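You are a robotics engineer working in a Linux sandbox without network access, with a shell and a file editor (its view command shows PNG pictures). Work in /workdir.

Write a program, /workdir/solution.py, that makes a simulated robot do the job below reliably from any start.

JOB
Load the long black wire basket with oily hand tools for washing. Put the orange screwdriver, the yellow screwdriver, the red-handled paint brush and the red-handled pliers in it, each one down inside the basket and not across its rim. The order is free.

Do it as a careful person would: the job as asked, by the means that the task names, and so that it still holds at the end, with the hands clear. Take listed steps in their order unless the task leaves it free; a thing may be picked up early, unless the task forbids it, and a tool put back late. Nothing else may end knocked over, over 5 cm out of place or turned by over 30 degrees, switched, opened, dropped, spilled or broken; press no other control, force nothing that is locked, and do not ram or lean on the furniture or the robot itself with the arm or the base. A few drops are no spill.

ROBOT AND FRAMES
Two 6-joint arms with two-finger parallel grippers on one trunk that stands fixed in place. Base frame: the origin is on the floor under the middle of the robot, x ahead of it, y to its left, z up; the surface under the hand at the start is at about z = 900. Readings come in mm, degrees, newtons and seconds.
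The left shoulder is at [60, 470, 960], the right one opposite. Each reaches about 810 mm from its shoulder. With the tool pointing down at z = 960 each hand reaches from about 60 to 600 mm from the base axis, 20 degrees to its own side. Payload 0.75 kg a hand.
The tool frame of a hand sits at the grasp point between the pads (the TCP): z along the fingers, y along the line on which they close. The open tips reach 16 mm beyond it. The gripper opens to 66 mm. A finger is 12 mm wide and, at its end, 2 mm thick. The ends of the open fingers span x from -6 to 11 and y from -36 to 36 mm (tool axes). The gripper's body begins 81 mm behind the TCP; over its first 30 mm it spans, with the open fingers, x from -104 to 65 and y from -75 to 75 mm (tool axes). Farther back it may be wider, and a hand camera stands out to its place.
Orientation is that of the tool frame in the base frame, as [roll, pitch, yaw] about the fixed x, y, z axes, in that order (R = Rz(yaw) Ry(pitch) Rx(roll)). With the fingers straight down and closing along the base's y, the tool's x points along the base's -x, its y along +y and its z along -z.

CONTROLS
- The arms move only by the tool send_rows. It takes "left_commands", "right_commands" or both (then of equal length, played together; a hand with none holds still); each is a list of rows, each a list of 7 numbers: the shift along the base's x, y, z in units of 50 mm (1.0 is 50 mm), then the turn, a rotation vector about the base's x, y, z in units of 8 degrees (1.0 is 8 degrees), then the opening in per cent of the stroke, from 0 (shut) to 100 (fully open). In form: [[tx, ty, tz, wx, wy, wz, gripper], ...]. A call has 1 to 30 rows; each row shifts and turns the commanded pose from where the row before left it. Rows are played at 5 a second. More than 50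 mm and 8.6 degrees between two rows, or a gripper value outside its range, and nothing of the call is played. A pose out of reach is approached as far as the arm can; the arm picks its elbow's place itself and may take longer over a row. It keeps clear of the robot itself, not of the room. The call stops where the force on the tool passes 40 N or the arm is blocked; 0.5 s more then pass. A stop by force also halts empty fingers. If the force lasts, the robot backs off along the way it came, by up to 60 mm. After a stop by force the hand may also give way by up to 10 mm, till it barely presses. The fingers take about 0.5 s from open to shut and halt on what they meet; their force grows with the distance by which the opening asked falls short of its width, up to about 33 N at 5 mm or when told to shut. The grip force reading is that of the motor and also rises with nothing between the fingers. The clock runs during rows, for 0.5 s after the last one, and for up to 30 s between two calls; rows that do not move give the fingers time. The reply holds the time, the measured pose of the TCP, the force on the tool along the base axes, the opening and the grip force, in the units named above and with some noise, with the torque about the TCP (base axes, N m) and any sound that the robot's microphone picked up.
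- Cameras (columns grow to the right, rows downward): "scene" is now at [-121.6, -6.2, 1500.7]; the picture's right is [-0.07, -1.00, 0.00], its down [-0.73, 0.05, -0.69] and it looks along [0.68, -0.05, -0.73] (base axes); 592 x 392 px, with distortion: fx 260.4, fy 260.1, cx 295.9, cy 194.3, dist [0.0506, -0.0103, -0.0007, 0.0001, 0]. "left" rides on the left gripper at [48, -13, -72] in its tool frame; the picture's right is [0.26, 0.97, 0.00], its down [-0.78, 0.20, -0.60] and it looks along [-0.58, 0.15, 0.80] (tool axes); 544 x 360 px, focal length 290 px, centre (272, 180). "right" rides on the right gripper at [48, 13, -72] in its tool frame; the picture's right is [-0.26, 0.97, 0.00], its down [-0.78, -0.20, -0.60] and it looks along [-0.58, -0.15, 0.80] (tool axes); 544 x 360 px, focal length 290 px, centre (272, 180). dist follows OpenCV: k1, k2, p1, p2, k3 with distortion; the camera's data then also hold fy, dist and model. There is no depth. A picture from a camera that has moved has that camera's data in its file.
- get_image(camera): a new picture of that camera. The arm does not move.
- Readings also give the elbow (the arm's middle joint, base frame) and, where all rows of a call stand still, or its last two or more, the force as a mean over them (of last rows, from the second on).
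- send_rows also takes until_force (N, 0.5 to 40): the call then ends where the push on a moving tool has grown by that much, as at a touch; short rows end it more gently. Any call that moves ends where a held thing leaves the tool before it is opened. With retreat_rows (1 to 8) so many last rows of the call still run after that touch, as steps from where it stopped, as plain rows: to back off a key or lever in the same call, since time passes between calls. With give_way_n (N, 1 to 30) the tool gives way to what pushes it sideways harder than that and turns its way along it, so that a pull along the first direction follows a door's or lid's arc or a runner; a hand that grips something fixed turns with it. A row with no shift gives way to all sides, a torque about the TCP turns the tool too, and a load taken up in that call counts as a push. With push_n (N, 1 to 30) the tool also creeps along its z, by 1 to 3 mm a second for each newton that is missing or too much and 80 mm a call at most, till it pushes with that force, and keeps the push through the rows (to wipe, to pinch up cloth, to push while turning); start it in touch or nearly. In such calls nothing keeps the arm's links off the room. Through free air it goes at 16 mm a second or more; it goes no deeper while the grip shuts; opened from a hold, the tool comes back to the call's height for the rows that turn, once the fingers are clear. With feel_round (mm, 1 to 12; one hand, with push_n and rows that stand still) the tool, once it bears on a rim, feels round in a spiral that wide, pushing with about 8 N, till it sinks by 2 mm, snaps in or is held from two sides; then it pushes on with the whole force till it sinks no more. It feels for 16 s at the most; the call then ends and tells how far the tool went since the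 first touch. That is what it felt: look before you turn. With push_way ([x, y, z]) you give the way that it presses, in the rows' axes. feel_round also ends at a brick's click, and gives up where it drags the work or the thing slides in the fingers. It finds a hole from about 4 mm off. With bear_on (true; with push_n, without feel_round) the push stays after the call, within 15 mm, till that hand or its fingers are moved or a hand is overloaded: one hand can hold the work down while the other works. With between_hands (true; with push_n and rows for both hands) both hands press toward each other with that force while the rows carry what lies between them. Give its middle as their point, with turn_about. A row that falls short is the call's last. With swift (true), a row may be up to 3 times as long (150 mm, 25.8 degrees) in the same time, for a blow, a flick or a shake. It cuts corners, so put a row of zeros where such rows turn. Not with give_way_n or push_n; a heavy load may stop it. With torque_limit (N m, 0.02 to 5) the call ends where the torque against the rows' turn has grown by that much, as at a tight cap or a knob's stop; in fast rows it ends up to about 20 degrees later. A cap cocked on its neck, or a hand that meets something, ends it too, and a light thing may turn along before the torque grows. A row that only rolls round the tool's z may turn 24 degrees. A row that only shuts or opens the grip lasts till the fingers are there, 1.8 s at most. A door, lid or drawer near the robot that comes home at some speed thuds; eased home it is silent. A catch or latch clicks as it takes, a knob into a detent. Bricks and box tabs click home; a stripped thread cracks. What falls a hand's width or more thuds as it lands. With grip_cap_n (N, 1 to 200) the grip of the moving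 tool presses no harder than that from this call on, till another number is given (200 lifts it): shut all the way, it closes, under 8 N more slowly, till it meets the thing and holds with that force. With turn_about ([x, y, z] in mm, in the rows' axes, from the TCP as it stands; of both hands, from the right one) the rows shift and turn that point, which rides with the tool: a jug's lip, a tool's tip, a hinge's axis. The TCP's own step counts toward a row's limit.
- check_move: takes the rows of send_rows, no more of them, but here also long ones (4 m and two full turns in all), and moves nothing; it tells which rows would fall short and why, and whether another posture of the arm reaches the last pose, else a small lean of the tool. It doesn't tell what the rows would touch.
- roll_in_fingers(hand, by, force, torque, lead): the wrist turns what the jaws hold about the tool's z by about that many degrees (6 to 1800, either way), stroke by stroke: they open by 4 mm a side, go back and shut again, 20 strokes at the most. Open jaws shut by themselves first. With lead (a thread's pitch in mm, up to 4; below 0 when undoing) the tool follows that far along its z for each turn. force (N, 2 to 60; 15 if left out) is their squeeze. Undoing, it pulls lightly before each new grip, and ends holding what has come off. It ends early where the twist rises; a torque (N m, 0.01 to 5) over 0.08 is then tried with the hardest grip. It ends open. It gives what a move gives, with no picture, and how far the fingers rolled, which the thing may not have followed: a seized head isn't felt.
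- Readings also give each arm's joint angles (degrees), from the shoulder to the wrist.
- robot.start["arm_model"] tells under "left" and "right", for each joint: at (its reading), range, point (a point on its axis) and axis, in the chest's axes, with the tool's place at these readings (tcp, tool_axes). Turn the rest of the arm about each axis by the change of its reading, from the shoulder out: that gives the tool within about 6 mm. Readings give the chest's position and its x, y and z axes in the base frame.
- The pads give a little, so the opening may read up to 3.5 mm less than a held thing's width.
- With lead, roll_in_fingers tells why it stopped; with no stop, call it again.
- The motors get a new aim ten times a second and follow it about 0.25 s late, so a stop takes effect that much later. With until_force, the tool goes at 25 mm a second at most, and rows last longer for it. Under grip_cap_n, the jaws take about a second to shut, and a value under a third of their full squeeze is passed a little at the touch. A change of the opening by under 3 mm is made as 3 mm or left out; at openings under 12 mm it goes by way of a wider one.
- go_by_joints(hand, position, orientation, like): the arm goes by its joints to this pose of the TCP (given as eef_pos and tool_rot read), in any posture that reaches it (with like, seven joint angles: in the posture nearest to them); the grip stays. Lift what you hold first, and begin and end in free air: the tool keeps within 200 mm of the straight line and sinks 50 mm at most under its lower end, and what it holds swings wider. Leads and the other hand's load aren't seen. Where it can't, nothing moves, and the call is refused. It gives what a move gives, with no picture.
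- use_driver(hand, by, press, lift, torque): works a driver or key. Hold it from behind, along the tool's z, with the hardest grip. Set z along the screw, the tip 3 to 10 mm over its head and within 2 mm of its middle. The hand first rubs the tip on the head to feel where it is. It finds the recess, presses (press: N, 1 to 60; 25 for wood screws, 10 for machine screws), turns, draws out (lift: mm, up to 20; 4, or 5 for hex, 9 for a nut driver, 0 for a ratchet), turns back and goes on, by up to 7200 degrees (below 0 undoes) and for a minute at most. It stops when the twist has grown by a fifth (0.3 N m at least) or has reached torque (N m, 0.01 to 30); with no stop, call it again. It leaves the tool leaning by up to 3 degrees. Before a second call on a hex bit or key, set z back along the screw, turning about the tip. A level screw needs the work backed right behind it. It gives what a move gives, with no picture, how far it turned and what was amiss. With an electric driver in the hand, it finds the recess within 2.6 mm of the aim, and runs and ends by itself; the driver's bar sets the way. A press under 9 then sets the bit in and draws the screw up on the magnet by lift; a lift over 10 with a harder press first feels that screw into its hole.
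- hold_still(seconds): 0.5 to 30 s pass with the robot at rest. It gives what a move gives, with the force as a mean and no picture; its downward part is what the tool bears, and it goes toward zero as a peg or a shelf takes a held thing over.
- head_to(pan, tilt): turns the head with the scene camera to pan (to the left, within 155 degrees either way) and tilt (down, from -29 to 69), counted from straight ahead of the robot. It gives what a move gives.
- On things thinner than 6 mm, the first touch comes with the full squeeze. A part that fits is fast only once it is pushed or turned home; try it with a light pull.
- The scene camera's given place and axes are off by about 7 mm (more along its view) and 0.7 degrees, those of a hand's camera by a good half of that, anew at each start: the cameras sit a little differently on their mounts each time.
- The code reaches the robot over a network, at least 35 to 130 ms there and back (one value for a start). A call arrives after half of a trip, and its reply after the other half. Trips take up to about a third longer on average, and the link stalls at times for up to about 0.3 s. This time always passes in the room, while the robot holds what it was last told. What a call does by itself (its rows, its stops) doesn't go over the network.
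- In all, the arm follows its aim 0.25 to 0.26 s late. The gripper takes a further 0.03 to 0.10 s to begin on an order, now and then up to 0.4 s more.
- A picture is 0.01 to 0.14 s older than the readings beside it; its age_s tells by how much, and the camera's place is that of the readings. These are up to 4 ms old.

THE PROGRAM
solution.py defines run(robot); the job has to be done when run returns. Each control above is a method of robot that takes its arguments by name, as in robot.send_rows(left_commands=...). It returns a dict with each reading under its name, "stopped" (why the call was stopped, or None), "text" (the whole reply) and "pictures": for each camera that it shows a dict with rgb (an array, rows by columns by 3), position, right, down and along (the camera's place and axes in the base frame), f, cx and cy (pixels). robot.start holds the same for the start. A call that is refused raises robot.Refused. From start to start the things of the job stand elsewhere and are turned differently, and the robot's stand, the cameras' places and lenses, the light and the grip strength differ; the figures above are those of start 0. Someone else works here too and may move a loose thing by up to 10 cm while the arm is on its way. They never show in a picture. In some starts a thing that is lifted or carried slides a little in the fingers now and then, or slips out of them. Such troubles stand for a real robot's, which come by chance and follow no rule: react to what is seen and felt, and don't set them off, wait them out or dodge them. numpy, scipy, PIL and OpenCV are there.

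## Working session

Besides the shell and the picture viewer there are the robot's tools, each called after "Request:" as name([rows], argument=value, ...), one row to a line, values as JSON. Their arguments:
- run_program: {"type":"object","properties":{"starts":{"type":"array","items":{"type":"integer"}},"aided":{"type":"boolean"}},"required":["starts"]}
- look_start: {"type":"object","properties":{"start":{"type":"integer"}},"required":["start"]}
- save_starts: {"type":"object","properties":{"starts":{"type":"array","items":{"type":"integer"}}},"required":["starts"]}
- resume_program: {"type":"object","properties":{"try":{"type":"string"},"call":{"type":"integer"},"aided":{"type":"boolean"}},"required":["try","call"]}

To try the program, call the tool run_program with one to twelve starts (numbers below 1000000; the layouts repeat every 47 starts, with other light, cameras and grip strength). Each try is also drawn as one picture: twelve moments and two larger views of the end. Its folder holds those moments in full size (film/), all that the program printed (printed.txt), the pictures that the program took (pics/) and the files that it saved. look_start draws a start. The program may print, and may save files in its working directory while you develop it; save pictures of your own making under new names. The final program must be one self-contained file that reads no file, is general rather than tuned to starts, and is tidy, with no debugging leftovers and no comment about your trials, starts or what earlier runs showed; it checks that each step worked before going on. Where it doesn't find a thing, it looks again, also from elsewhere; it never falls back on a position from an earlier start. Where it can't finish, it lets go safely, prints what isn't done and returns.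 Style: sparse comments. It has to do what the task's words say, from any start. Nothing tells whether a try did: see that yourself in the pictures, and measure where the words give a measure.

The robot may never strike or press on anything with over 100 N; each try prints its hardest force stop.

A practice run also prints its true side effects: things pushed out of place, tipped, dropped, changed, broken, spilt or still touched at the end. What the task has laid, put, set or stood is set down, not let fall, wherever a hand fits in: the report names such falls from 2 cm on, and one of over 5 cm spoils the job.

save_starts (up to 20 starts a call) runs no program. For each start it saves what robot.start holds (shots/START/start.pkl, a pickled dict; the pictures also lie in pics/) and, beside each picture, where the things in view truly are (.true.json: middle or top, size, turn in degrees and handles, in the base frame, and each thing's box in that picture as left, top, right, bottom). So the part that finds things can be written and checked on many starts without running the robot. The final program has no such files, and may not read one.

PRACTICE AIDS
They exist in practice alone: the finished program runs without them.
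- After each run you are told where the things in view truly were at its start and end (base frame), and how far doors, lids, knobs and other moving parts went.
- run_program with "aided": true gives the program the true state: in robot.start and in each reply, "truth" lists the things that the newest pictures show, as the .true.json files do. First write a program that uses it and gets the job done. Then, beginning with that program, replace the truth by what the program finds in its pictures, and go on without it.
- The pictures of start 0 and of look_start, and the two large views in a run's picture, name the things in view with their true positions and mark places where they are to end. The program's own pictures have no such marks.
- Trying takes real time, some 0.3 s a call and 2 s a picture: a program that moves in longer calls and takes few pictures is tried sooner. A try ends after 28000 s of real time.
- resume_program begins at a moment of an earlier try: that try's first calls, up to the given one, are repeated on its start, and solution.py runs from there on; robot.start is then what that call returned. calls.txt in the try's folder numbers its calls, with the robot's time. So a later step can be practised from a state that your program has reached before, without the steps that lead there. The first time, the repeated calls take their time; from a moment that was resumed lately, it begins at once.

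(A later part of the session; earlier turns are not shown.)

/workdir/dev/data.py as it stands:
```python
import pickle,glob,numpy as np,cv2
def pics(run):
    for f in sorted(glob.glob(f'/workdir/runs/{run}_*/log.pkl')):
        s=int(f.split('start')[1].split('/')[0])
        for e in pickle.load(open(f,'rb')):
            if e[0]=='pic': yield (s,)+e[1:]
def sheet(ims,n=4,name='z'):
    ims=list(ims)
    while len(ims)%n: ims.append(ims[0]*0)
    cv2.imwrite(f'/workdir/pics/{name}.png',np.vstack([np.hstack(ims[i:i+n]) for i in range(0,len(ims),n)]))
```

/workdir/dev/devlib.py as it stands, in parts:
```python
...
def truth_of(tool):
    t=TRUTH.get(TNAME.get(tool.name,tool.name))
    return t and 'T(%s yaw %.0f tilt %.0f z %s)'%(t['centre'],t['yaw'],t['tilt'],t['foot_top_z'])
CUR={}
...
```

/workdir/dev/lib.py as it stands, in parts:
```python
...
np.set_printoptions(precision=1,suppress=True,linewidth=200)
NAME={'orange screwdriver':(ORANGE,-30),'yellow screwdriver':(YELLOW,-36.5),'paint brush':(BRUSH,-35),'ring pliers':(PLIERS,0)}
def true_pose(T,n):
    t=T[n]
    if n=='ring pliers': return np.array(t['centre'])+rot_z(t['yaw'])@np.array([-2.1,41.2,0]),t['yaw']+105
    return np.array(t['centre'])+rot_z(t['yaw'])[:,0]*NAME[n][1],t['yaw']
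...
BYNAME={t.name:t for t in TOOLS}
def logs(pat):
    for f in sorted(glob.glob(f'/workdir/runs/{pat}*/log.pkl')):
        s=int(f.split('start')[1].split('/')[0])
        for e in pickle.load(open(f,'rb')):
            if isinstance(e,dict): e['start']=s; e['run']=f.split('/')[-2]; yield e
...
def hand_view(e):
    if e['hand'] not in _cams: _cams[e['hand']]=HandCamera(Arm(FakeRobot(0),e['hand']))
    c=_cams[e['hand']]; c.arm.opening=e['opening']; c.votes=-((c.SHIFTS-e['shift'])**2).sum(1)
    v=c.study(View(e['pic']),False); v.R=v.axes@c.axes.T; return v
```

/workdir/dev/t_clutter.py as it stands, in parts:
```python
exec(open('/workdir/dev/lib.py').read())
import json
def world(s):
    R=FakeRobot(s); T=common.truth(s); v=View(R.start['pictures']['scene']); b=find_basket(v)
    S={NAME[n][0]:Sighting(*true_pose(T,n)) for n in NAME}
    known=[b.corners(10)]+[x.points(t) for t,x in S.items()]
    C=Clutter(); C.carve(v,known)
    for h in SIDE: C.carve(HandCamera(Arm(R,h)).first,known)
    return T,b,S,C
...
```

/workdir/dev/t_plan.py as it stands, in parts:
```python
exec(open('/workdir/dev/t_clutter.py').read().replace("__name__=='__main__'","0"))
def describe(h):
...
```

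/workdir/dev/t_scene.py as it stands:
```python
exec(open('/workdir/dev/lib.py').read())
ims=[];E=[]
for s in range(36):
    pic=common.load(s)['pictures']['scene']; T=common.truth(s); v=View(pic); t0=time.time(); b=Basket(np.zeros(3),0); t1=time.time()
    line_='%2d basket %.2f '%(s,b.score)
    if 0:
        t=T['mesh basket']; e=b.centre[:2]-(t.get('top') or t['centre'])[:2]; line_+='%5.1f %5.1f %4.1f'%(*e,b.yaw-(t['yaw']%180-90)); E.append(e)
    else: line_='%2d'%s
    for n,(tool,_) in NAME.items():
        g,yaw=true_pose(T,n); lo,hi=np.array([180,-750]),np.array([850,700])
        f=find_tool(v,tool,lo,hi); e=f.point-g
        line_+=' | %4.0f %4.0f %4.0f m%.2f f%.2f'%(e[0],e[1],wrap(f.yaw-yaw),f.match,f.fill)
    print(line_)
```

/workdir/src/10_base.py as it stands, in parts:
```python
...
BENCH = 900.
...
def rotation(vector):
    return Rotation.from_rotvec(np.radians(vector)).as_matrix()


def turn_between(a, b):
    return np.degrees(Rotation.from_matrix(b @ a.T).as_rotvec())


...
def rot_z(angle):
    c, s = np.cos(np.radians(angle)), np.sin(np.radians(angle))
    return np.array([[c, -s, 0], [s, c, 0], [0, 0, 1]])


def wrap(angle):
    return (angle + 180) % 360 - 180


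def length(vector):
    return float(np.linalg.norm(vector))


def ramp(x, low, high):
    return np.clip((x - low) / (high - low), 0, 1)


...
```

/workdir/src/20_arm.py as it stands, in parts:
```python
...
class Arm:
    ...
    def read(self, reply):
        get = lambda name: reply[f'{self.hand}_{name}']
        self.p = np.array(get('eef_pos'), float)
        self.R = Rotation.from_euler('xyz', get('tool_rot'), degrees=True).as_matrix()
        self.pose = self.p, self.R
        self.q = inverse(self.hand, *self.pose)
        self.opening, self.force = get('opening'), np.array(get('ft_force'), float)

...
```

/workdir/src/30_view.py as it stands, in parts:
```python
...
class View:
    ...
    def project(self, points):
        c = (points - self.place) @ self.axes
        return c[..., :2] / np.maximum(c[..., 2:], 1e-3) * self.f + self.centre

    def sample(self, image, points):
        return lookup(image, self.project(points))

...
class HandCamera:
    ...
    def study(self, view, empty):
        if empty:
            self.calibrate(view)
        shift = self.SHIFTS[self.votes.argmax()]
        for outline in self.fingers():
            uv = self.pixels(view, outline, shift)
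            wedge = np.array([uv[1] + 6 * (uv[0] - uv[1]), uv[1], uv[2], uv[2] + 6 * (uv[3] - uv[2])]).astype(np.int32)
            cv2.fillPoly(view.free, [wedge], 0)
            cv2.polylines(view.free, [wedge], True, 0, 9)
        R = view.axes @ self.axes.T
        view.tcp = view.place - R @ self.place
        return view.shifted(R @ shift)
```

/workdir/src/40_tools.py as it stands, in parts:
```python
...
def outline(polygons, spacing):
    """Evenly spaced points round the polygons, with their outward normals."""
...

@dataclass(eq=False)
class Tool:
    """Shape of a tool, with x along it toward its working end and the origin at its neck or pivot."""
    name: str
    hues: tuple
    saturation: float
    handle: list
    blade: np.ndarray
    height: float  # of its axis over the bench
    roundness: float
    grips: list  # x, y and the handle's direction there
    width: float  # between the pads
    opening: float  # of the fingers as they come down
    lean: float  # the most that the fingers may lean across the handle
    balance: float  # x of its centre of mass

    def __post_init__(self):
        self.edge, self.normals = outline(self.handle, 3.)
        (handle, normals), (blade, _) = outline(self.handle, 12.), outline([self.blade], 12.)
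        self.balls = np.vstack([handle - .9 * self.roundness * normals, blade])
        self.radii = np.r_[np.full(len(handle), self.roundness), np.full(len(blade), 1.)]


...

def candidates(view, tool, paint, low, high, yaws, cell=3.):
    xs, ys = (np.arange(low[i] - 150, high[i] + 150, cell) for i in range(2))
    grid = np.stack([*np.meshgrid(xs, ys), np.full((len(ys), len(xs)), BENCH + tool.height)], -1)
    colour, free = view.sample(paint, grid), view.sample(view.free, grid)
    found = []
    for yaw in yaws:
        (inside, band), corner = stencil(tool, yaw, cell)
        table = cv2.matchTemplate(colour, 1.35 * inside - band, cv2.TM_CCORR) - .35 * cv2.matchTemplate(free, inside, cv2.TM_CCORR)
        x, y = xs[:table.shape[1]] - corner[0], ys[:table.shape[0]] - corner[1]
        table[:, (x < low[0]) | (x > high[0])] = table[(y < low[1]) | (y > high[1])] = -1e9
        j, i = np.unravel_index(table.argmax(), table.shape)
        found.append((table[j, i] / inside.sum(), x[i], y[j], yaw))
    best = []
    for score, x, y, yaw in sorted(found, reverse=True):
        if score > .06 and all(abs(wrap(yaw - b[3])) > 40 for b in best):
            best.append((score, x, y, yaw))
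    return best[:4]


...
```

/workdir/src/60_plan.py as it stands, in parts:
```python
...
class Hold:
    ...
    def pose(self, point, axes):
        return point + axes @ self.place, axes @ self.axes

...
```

```bash
cd /workdir && python3 dev/t_scene.py
```

```text
 0 |   10   -0    1 m0.50 f0.56 |    5   10    1 m0.82 f0.65 |   10   -6   -1 m0.62 f0.67 |    0    7    1 m0.84 f0.59
 1 |    1    8   -0 m0.45 f0.41 |   -1   10    7 m0.73 f0.73 |   -5    9    1 m0.87 f0.81 |   -1   16    4 m0.61 f0.27
 2 |   16   12    3 m0.43 f0.46 |    7    6    4 m0.76 f0.77 |    6   17   -1 m0.90 f0.79 |   10    7    1 m0.81 f0.36
 3 |  -17  -68  172 m0.43 f0.49 |    7   43 -179 m0.82 f0.76 |    2   -6   -0 m0.93 f0.84 |    4  -11    1 m0.84 f0.48
 4 |   -3   12   -4 m0.51 f0.52 |  -23  -35 -176 m0.76 f0.60 |   -1    6    1 m0.79 f0.64 |    5    6    4 m0.60 f0.13
 5 |   22  -63 -162 m0.34 f0.23 |  -24   36 -179 m0.84 f0.73 |    2    0    0 m0.65 f0.48 |   14   -4    4 m0.65 f0.48
 6 |  -11  -11    3 m0.55 f0.62 |  -10  -11    2 m0.83 f0.77 |  -15  -12    0 m0.67 f0.69 |   -8  -10    4 m0.72 f0.51
 7 |   23   -6   -1 m0.54 f0.48 |   -1   41 -178 m0.95 f0.91 |   20    8    1 m0.69 f0.64 |   35  -18    1 m0.72 f0.29
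 8 |   -5    1    3 m0.41 f0.40 |    2  -56 -173 m0.74 f0.65 |   -2   -2   -1 m0.76 f0.72 |   -4   -8    3 m0.70 f0.14
 9 |   12   -1   -2 m0.59 f0.66 |   13    1    1 m0.97 f0.87 |   10   -3   -0 m0.95 f0.83 |   11    3    4 m0.86 f0.70
10 |    2   17   -1 m0.30 f0.43 |   10   13    3 m0.94 f0.83 |    6   35   -0 m0.64 f0.63 |   31    6    4 m0.90 f0.61
11 |   -6    4   -3 m0.54 f0.38 |   -5   13   -5 m0.73 f0.64 |   -4   -5   -0 m0.63 f0.34 |   -3   12    2 m0.90 f0.62
12 |   10    2    1 m0.65 f0.57 |   18  -14    5 m0.79 f0.67 |   10    5    1 m0.64 f0.40 |   36   -6    2 m0.85 f0.59
13 |    6   -7    0 m0.58 f0.49 |   -4   -6    2 m0.87 f0.82 |    3  -13   -0 m0.87 f0.81 |   -1   -7    2 m0.85 f0.53
14 |   -5   -9    2 m0.41 f0.46 |    4   -8    2 m0.81 f0.73 |    6   -4   -0 m0.92 f0.80 |    8  -10    2 m0.89 f0.64
15 |    7    7   -2 m0.51 f0.49 |   -6    8    3 m0.79 f0.80 |    5    8   -1 m0.77 f0.79 |   -3   10    3 m0.93 f0.71
16 |    8    6    1 m0.51 f0.62 |   15   46 -178 m0.86 f0.73 |   -2    8   -0 m0.92 f0.83 |   16   -7    4 m0.77 f0.54
17 |   -1   -9    4 m0.41 f0.39 |   -1   -2    4 m0.81 f0.79 |   -2  -15    0 m0.84 f0.83 |   -0   -1    3 m0.92 f0.82
18 |    6    8    2 m0.62 f0.52 |    9    9    2 m0.86 f0.84 |    3   18    1 m0.81 f0.82 |   14    9    4 m0.92 f0.78
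19 |    7    3   -0 m0.57 f0.49 |   16   53 -178 m0.92 f0.77 |   -0    1    1 m0.90 f0.82 |    7    6    5 m0.85 f0.64
20 |   14  -13    1 m0.59 f0.50 |   18  -15    2 m0.98 f0.81 |    5  -11    2 m0.82 f0.66 |   40  -28    1 m0.90 f0.61
21 |   12   -6    0 m0.50 f0.46 |   10  -13    4 m0.88 f0.84 |   15    2    0 m0.81 f0.87 |   20  -10    4 m0.50 f0.22
22 |   11   -5   -3 m0.54 f0.66 |   10   -2   -0 m0.85 f0.79 |    8  -15   -0 m0.96 f0.80 |   12   -9    5 m0.49 f0.24
23 |  -18    4   -4 m0.27 f0.37 |    1    8    0 m0.81 f0.76 |    7   15   -0 m0.90 f0.76 |    0   -0    1 m0.80 f0.38
24 |  -24   -7   -4 m0.30 f0.38 |   -5   -4    7 m0.76 f0.70 |    3    2   -0 m0.91 f0.80 |    7   -9    3 m0.80 f0.57
25 |  -19    2   -2 m0.47 f0.43 |  -18   10   -1 m0.96 f0.82 |  -16   -1   -0 m0.82 f0.62 |  -16   13    1 m0.67 f0.24
26 |    5   -2    3 m0.41 f0.46 |    2    2    2 m0.87 f0.88 |   11   -4   -0 m0.72 f0.56 |   12   -0    2 m0.85 f0.56
27 |  -14   64 -174 m0.45 f0.37 |   -6   -5    1 m0.81 f0.76 |    5   -0   -1 m0.90 f0.83 |   -7   -8    1 m0.83 f0.66
28 |    6   -0   -1 m0.58 f0.53 |   27   44  179 m0.77 f0.59 |    3   -1    1 m0.89 f0.81 |   16  -14    2 m0.74 f0.50
29 |  -19   58 -171 m0.38 f0.36 |   14   -7   -1 m0.76 f0.75 |    7   -7    1 m0.85 f0.80 |   29  -18    1 m0.95 f0.76
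30 |   -3   -9    2 m0.55 f0.64 |   -3   43 -178 m0.82 f0.78 |   -6   -9   -0 m0.91 f0.80 |   -4  -12    2 m0.87 f0.49
31 |    5   11   -1 m0.42 f0.46 |   14    4    2 m0.85 f0.77 |    6   20    2 m0.75 f0.62 |   21    7    1 m0.78 f0.43
32 |   -5   10   -2 m0.63 f0.55 |   -6   17    4 m0.84 f0.79 |   -9    9    1 m0.70 f0.48 |   -6   13    2 m0.83 f0.60
33 |  -16  -17   13 m0.30 f0.37 |   -3   -7   -4 m0.76 f0.75 |    9   -3   -1 m0.80 f0.83 |   -3  -15    1 m0.86 f0.70
34 |  -17    4   -3 m0.51 f0.50 |  -16    1   -1 m0.71 f0.70 |  -15    1   -1 m0.94 f0.76 |   -9   -7    2 m0.87 f0.64
35 |   -6   -3    1 m0.68 f0.60 |   -9   -4    0 m0.88 f0.76 |   -1   -4    0 m0.81 f0.77 |   -2   -7    1 m0.88 f0.52
```

```bash
cd /workdir && python3 - <<'E'
import re
p='src/40_tools.py'; s=open(p).read()
i=s.index('def candidates(')
s=s[:i]+'''def candidates(view, tool, paint, low, high, yaws, level, cell=3.):
    xs, ys = (np.arange(low[i] - 150, high[i] + 150, cell) for i in range(2))
    grid = np.stack([*np.meshgrid(xs, ys), np.full((len(ys), len(xs)), level + tool.height)], -1)
    colour, free = view.sample(paint, grid), view.sample(view.free, grid)
    found = []
    for yaw in yaws:
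        (inside, band), corner = stencil(tool, yaw, cell)
        table = cv2.matchTemplate(colour, 1.35 * inside - band, cv2.TM_CCORR) - .35 * cv2.matchTemplate(free, inside, cv2.TM_CCORR)
        x, y = xs[:table.shape[1]] - corner[0], ys[:table.shape[0]] - corner[1]
        table[:, (x < low[0]) | (x > high[0])] = table[(y < low[1]) | (y > high[1])] = -1e9
        j, i = np.unravel_index(table.argmax(), table.shape)
        found.append((table[j, i] / inside.sum(), x[i], y[j], yaw))
    best = []
    for score, x, y, yaw in sorted(found, reverse=True):
        if score > .06 and all(abs(wrap(yaw - b[2])) > 40 for b in best):
            best.append((score, np.array([x, y, level + tool.height]), yaw))
    return best[:4]


def fit_outline(view, tool, paint, pose, pivot, spread, start=np.zeros(6)):
    """Pulls the handle's outline onto the colour edge, by shifts and turns in the pivot's axes."""
    def moved(s):
        T = pivot[1] @ rotation(s[3:]) @ pivot[1].T
        return pivot[0] + pivot[1] @ s[:3] + T @ (pose[0] - pivot[0]), T @ pose[1]

    def silhouette(s):
        point, axes = moved(s)
        X, n = point + tool.edge @ axes.T, tool.normals @ axes.T
        sight = (X - view.place) / np.linalg.norm(X - view.place, axis=1, keepdims=True)
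        rim = n - sight * (n * sight).sum(1, keepdims=True)
        rim /= np.linalg.norm(rim, axis=1, keepdims=True)
        return X + tool.roundness * (rim - n), rim

    def contrast(inner, outer):
        seen = (view.sample(view.free, inner) > .99) & (view.sample(view.free, outer) > .99)
        return (view.sample(paint, inner) - view.sample(paint, outer)) * seen, seen

    state, weight = np.array(start, float), np.array(spread, float) ** -2
    pixel = length(pose[0] - view.place) / view.f
    for reach in (7, 5, 4, 3, 2, 1.5):
        X, n = silhouette(state)
        d = np.linspace(-1, 1, 25) * max(reach, 1.5 * pixel)
        gap = max(1.2 * pixel, .8)
        step, _ = contrast(*(X[:, None] + (d + e)[:, None] * n[:, None] for e in (-gap, gap)))
        peak = np.maximum(step - .7 * step.max(1, keepdims=True), 0) * np.exp(-(d / d[-1]) ** 2)
        miss = (peak * d).sum(1) / (peak.sum(1) + 1e-6)
        J = np.stack([((silhouette(state + e * .1)[0] - X) * n).sum(1) * 10 for e in np.eye(6)], 1)
        w = ramp(step.max(1), .15, .5) / (1 + (miss / (.5 * d[-1])) ** 2) / (2 * gap) ** 2
        state += np.linalg.solve(J.T * w @ J + np.diag(weight), J.T @ (w * miss) - weight * state)

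    X, n = silhouette(state)
    step, seen = contrast(*(X + e * max(3., 1.3 * pixel) * n for e in (-1, 1)))
    return Sighting(*moved(state), seen.mean(), step.sum() / max(seen.sum(), 1), weight @ state ** 2)


def blade_evidence(view, tool, sighting):
    """Contrast along the bare part, which tells the tool's two ends apart."""
    points, normals = outline([tool.blade], 3.)
    quarters = [(side * normals[:, 1] > .7) & (half * (points[:, 0] - points[:, 0].mean()) > 0) for side in (-1, 1) for half in (-1, 1)]
    gap = max(2., length(sighting.point - view.place) / view.f)
    best = -1
    for yaw, aside in itertools.product(np.arange(-6, 6.1), (-2, 0, 2)):
        X = sighting.point + (points + [0, aside, 0] + np.array([-gap, gap])[:, None, None] * normals) @ (sighting.axes @ rot_z(yaw)).T
        seen = view.sample(view.free, X).min(0) > .99
        step = np.clip(np.diff(view.sample(view.light, X), axis=0)[0], -.25, .25) * seen
        best = max(best, (sum(abs(step[q].sum()) for q in quarters) / .25 - .4 * seen.sum()) / max(seen.sum(), 20))
    return best


def find_tool(view, tool, low, high, yaws=range(0, 360, 6), level=BENCH):
    """The best sighting of the tool lying level with its origin between two corners, or None."""
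    paint = view.paint(tool, np.r_[(low + high) / 2, level])
    rise, slope = (4., 3.) if hasattr(view, 'hand') else (1., .3)
    found = []
    for fill, point, yaw in candidates(view, tool, paint, low, high, yaws, level):
        s = fit_outline(view, tool, paint, (point, rot_z(yaw)), (point, np.eye(3)), (30, 30, rise, slope, slope, 20))
        s.fill = fill
        s.score = fill + s.seen ** .5 * (s.match - .25) + .5 * blade_evidence(view, tool, s) - .005 * s.strain
        found.append(s)
    return max(found, key=lambda s: s.score, default=None)


def find_in_hand(view, tool, pose):
    """The best sighting of the held tool, which may have slid or swung from that pose."""
    paint = view.paint(tool, view.hand[0] + 60 * view.hand[1][:, 2])
    inner = tool.edge - min(tool.roundness, 5) * tool.normals
    found = []
    for slide, swing in itertools.product((0, -14, 14, -28, 28), (0, -15, 15, -32, 32)):
        s = fit_outline(view, tool, paint, pose, view.hand, (10, 2, 4, 5, 10, 3), (slide, 0, 0, 0, swing, 0))
        s.score = s.seen ** .5 * (s.match - .3) - .004 * s.strain
        found.append(s)
    return max(found, key=lambda s: s.score)
'''
s=s.replace("    inner = tool.edge - min(tool.roundness, 5) * tool.normals\n","")
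s=re.sub(r'@dataclass\nclass Sighting:.*?\n\ndef stencil','''@dataclass
class Sighting:
    point: np.ndarray
    axes: np.ndarray
    seen: float = 0.  # share of the handle's outline that is in view
    match: float = 0.  # how well that part of it follows a colour edge
    strain: float = 0.
    fill: float = 0.
    score: float = 0.

    @property
    def yaw(self):
        return np.degrees(np.arctan2(self.axes[1, 0], self.axes[0, 0]))

    def points(self, tool):
        return self.point + tool.balls @ self.axes.T

    def middle(self, tool):
        return self.point + self.axes @ tool.edge.mean(0)


def stencil''',s,flags=re.S)
open(p,'w').write(s)
p='src/30_view.py'; s=open(p).read()
s=s.replace("view.tcp = view.place - R @ self.place","view.hand = view.place - R @ self.place, R")
open(p,'w').write(s)
p='src/50_basket.py'; s=open(p).read()
s=s.replace("view.tcp","view.hand[0]")
open(p,'w').write(s)
p='dev/t_clutter.py'; s=open(p).read()
s=s.replace("Sighting(*true_pose(T,n))","Sighting(true_pose(T,n)[0],rot_z(true_pose(T,n)[1]))")
open(p,'w').write(s)
p='dev/lib.py'; s=open(p).read()
s+='''def draw_sighting(im,v,tool,f,col=(0,255,0),k=1):
    for p in tool.handle+[tool.blade]:
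        X=f.point+np.pad(outline([p],3.)[0][:,:2],((0,0),(0,1)))@f.axes.T; X=X[(X-v.place)@v.axes[:,2]>10]
        if len(X): cv2.polylines(im,[np.rint(v.project(X).clip(-2000,2000)*k*8).astype(np.int32)],True,col,1,cv2.LINE_AA,3)
'''
open(p,'w').write(s)
E
cat > dev/t_held.py <<'E'
exec(open('/workdir/dev/lib.py').read())
ims=[]; show=eval(sys.argv[2]) if len(sys.argv)>2 else ()
for e in logs(sys.argv[1]):
    if e['kind']!='hand' or not len(e['load']): continue
    tool=BYNAME[e['hold'][0]]; place,G=e['hold'][1:]; v=hand_view(e); p,R=v.hand
    A=R@G.T; o=p-A@place; t0=time.time(); f=find_in_hand(v,tool,(o,A)); dt=time.time()-t0
    T=R.T@f.axes@A.T@R; sh=R.T@(f.point+f.axes@place-p)
    t=e['truth'][tool.name.replace('pliers','ring pliers')]; pitch=lambda A:np.degrees(np.arcsin(A[2,0])); tilt=lambda A:np.degrees(np.arccos(A[2,2]))
    low=lambda o,A:(o[2]+tool.balls@A[2]-tool.radii).min()
    print(e['start'],e['n'],tool.name[:3],'+' if G[0,0]>0 else '-',sh.round(),turn_between(np.eye(3),T).round(),'seen %.2f m %.2f st %.0f | tilt nom %.0f fit %.0f true %d | low %.0f %.0f %d'%(f.seen,f.match,f.strain,tilt(A),tilt(f.axes),t['tilt'],low(o,A),low(f.point,f.axes),t['foot_top_z'][0]))
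    if show(e) if callable(show) else (e['start'],e['n']) in show:
        im=e['pic']['rgb'][:,:,::-1].copy(); draw_sighting(im,v,tool,Sighting(o,A),(255,128,0)); draw_sighting(im,v,tool,f); ims.append(cv2.resize(im,(408,270),interpolation=cv2.INTER_AREA))
print(dt)
if ims: sheet(ims,4)
E
python3 dev/t_held.py 013 '[(0,115),(0,169),(0,229),(12,51),(12,104),(12,112),(12,171),(13,89),(13,136),(13,191),(25,119),(25,169)]'
```

```text
0 115 pai - [-4.  1. -2.] [ 2. -4. -1.] seen 0.40 m 0.99 st 1 | tilt nom 19 fit 15 true 20 | low 1060 1064 1056
0 120 pai - [-7.  1. -2.] [ 2. -2. -2.] seen 0.38 m 1.00 st 1 | tilt nom 20 fit 19 true 21 | low 1069 1067 1066
0 123 pai - [-5.  1. -2.] [ 2. -2. -2.] seen 0.39 m 0.98 st 1 | tilt nom 19 fit 18 true 20 | low 1032 1032 1028
0 169 yel + [ 0. -0. -0.] [0. 1. 0.] seen 0.56 m 0.84 st 0 | tilt nom 23 fit 22 true 23 | low 1059 1062 1046
0 174 yel + [ 0. -0. -1.] [0. 0. 0.] seen 0.54 m 0.79 st 0 | tilt nom 21 fit 20 true 20 | low 1065 1066 1051
0 179 yel + [ 1. -0. -1.] [ 0. -0. -0.] seen 0.54 m 0.84 st 0 | tilt nom 19 fit 19 true 18 | low 1015 1015 1001
0 229 pli - [-4.  0.  2.] [1. 3. 2.] seen 0.26 m 0.97 st 1 | tilt nom 62 fit 63 true 67 | low 1064 1062 1050
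0 232 pli - [-5. -0.  2.] [1. 2. 3.] seen 0.26 m 0.99 st 2 | tilt nom 59 fit 61 true 65 | low 1064 1061 1049
0 235 pli - [-3.  0.  3.] [ 2. -5.  3.] seen 0.25 m 0.94 st 2 | tilt nom 60 fit 63 true 66 | low 1009 1002 994
12 51 ora + [-2.  0.  1.] [1. 3. 1.] seen 0.57 m 0.80 st 0 | tilt nom 40 fit 43 true 42 | low 1064 1058 1051
12 54 ora + [-1.  0.  1.] [1. 3. 1.] seen 0.56 m 0.81 st 0 | tilt nom 41 fit 44 true 43 | low 1066 1062 1053
12 59 ora + [-2.  0.  1.] [1. 3. 1.] seen 0.58 m 0.75 st 0 | tilt nom 42 fit 45 true 44 | low 1013 1008 999
12 104 pai - [-6.  0.  2.] [-2.  3. -0.] seen 0.36 m 1.00 st 1 | tilt nom 40 fit 43 true 44 | low 1059 1047 1045
12 109 pai - [-6.  0.  2.] [-1.  2. -0.] seen 0.36 m 1.00 st 1 | tilt nom 40 fit 42 true 44 | low 1065 1054 1051
12 112 pai - [-3.  0. -3.] [ -1. -15.   0.] seen 0.31 m 0.99 st 3 | tilt nom 40 fit 25 true 21 | low 995 1023 1032
12 171 yel - [-4.  1. -1.] [-1.  4. -0.] seen 0.36 m 0.78 st 1 | tilt nom 38 fit 41 true 33 | low 1063 1055 1059
12 176 yel - [-4.  1. -1.] [-1.  3. -0.] seen 0.36 m 0.76 st 1 | tilt nom 40 fit 44 true 35 | low 1067 1059 1063
12 180 yel - [-4.  1. -1.] [-1.  3.  0.] seen 0.36 m 0.75 st 1 | tilt nom 40 fit 43 true 35 | low 1006 999 1002
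13 89 pai + [-4.  1. -1.] [-1. -1.  0.] seen 0.40 m 1.00 st 0 | tilt nom 64 fit 64 true 60 | low 1046 1045 1048
13 91 pai + [-4.  0. -2.] [-1. -1.  0.] seen 0.40 m 1.00 st 0 | tilt nom 65 fit 65 true 61 | low 1062 1061 1063
13 96 pai + [-4.  0. -2.] [-1.  1. -0.] seen 0.41 m 1.00 st 0 | tilt nom 64 fit 63 true 59 | low 1002 1004 1003
13 136 yel - [-2.  1.  5.] [-1. -8. -0.] seen 0.39 m 0.89 st 2 | tilt nom 44 fit 36 true 42 | low 1061 1070 1043
13 140 yel - [-4.  1.  6.] [-1. -9. -1.] seen 0.39 m 0.94 st 3 | tilt nom 45 fit 36 true 43 | low 1066 1074 1047
13 145 yel - [-3.  1.  5.] [-1. -9. -1.] seen 0.40 m 0.90 st 3 | tilt nom 45 fit 36 true 43 | low 993 1002 974
13 191 pli - [-2. -0.  3.] [-2. -5.  4.] seen 0.30 m 0.84 st 2 | tilt nom 64 fit 65 true 65 | low 1068 1064 1048
13 194 pli - [-2. -0.  2.] [-2. -4.  3.] seen 0.29 m 0.81 st 2 | tilt nom 65 fit 65 true 65 | low 1065 1062 1045
13 199 pli - [-1. -1.  1.] [-3. -4.  3.] seen 0.27 m 0.84 st 2 | tilt nom 65 fit 64 true 65 | low 1013 1011 994
25 119 pai - [-8.  1.  4.] [ 1.  2. -3.] seen 0.34 m 0.99 st 3 | tilt nom 28 fit 30 true 31 | low 1063 1051 1051
25 124 pai - [-7.  1.  4.] [ 1.  2. -3.] seen 0.33 m 1.00 st 3 | tilt nom 29 fit 31 true 32 | low 1061 1051 1050
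25 129 pai - [-1.  0. -1.] [ 1.  2. -2.] seen 0.31 m 0.95 st 1 | tilt nom 30 fit 33 true 33 | low 998 993 988
25 169 yel + [-2.  1.  2.] [-0.  9.  1.] seen 0.37 m 0.97 st 1 | tilt nom 27 fit 33 true 35 | low 1059 1050 1042
25 174 yel + [-2.  1.  2.] [-0. 10.  1.] seen 0.37 m 1.00 st 1 | tilt nom 26 fit 34 true 34 | low 1064 1053 1047
25 179 yel + [-2.  1.  2.] [-0.  9.  1.] seen 0.37 m 0.98 st 1 | tilt nom 28 fit 35 true 36 | low 1026 1016 1008
25 225 pli - [ 1.  0. -0.] [-6. -4.  2.] seen 0.26 m 0.85 st 2 | tilt nom 68 fit 66 true 69 | low 1069 1070 1062
25 230 pli - [3. 1. 3.] [ -7. -11.   3.] seen 0.29 m 0.84 st 5 | tilt nom 69 fit 70 true 71 | low 1067 1064 1060
25 234 pli - [-0.  0.  2.] [-5. -7.  3.] seen 0.29 m 0.83 st 3 | tilt nom 69 fit 69 true 70 | low 1013 1011 1005
0.2004697322845459
```

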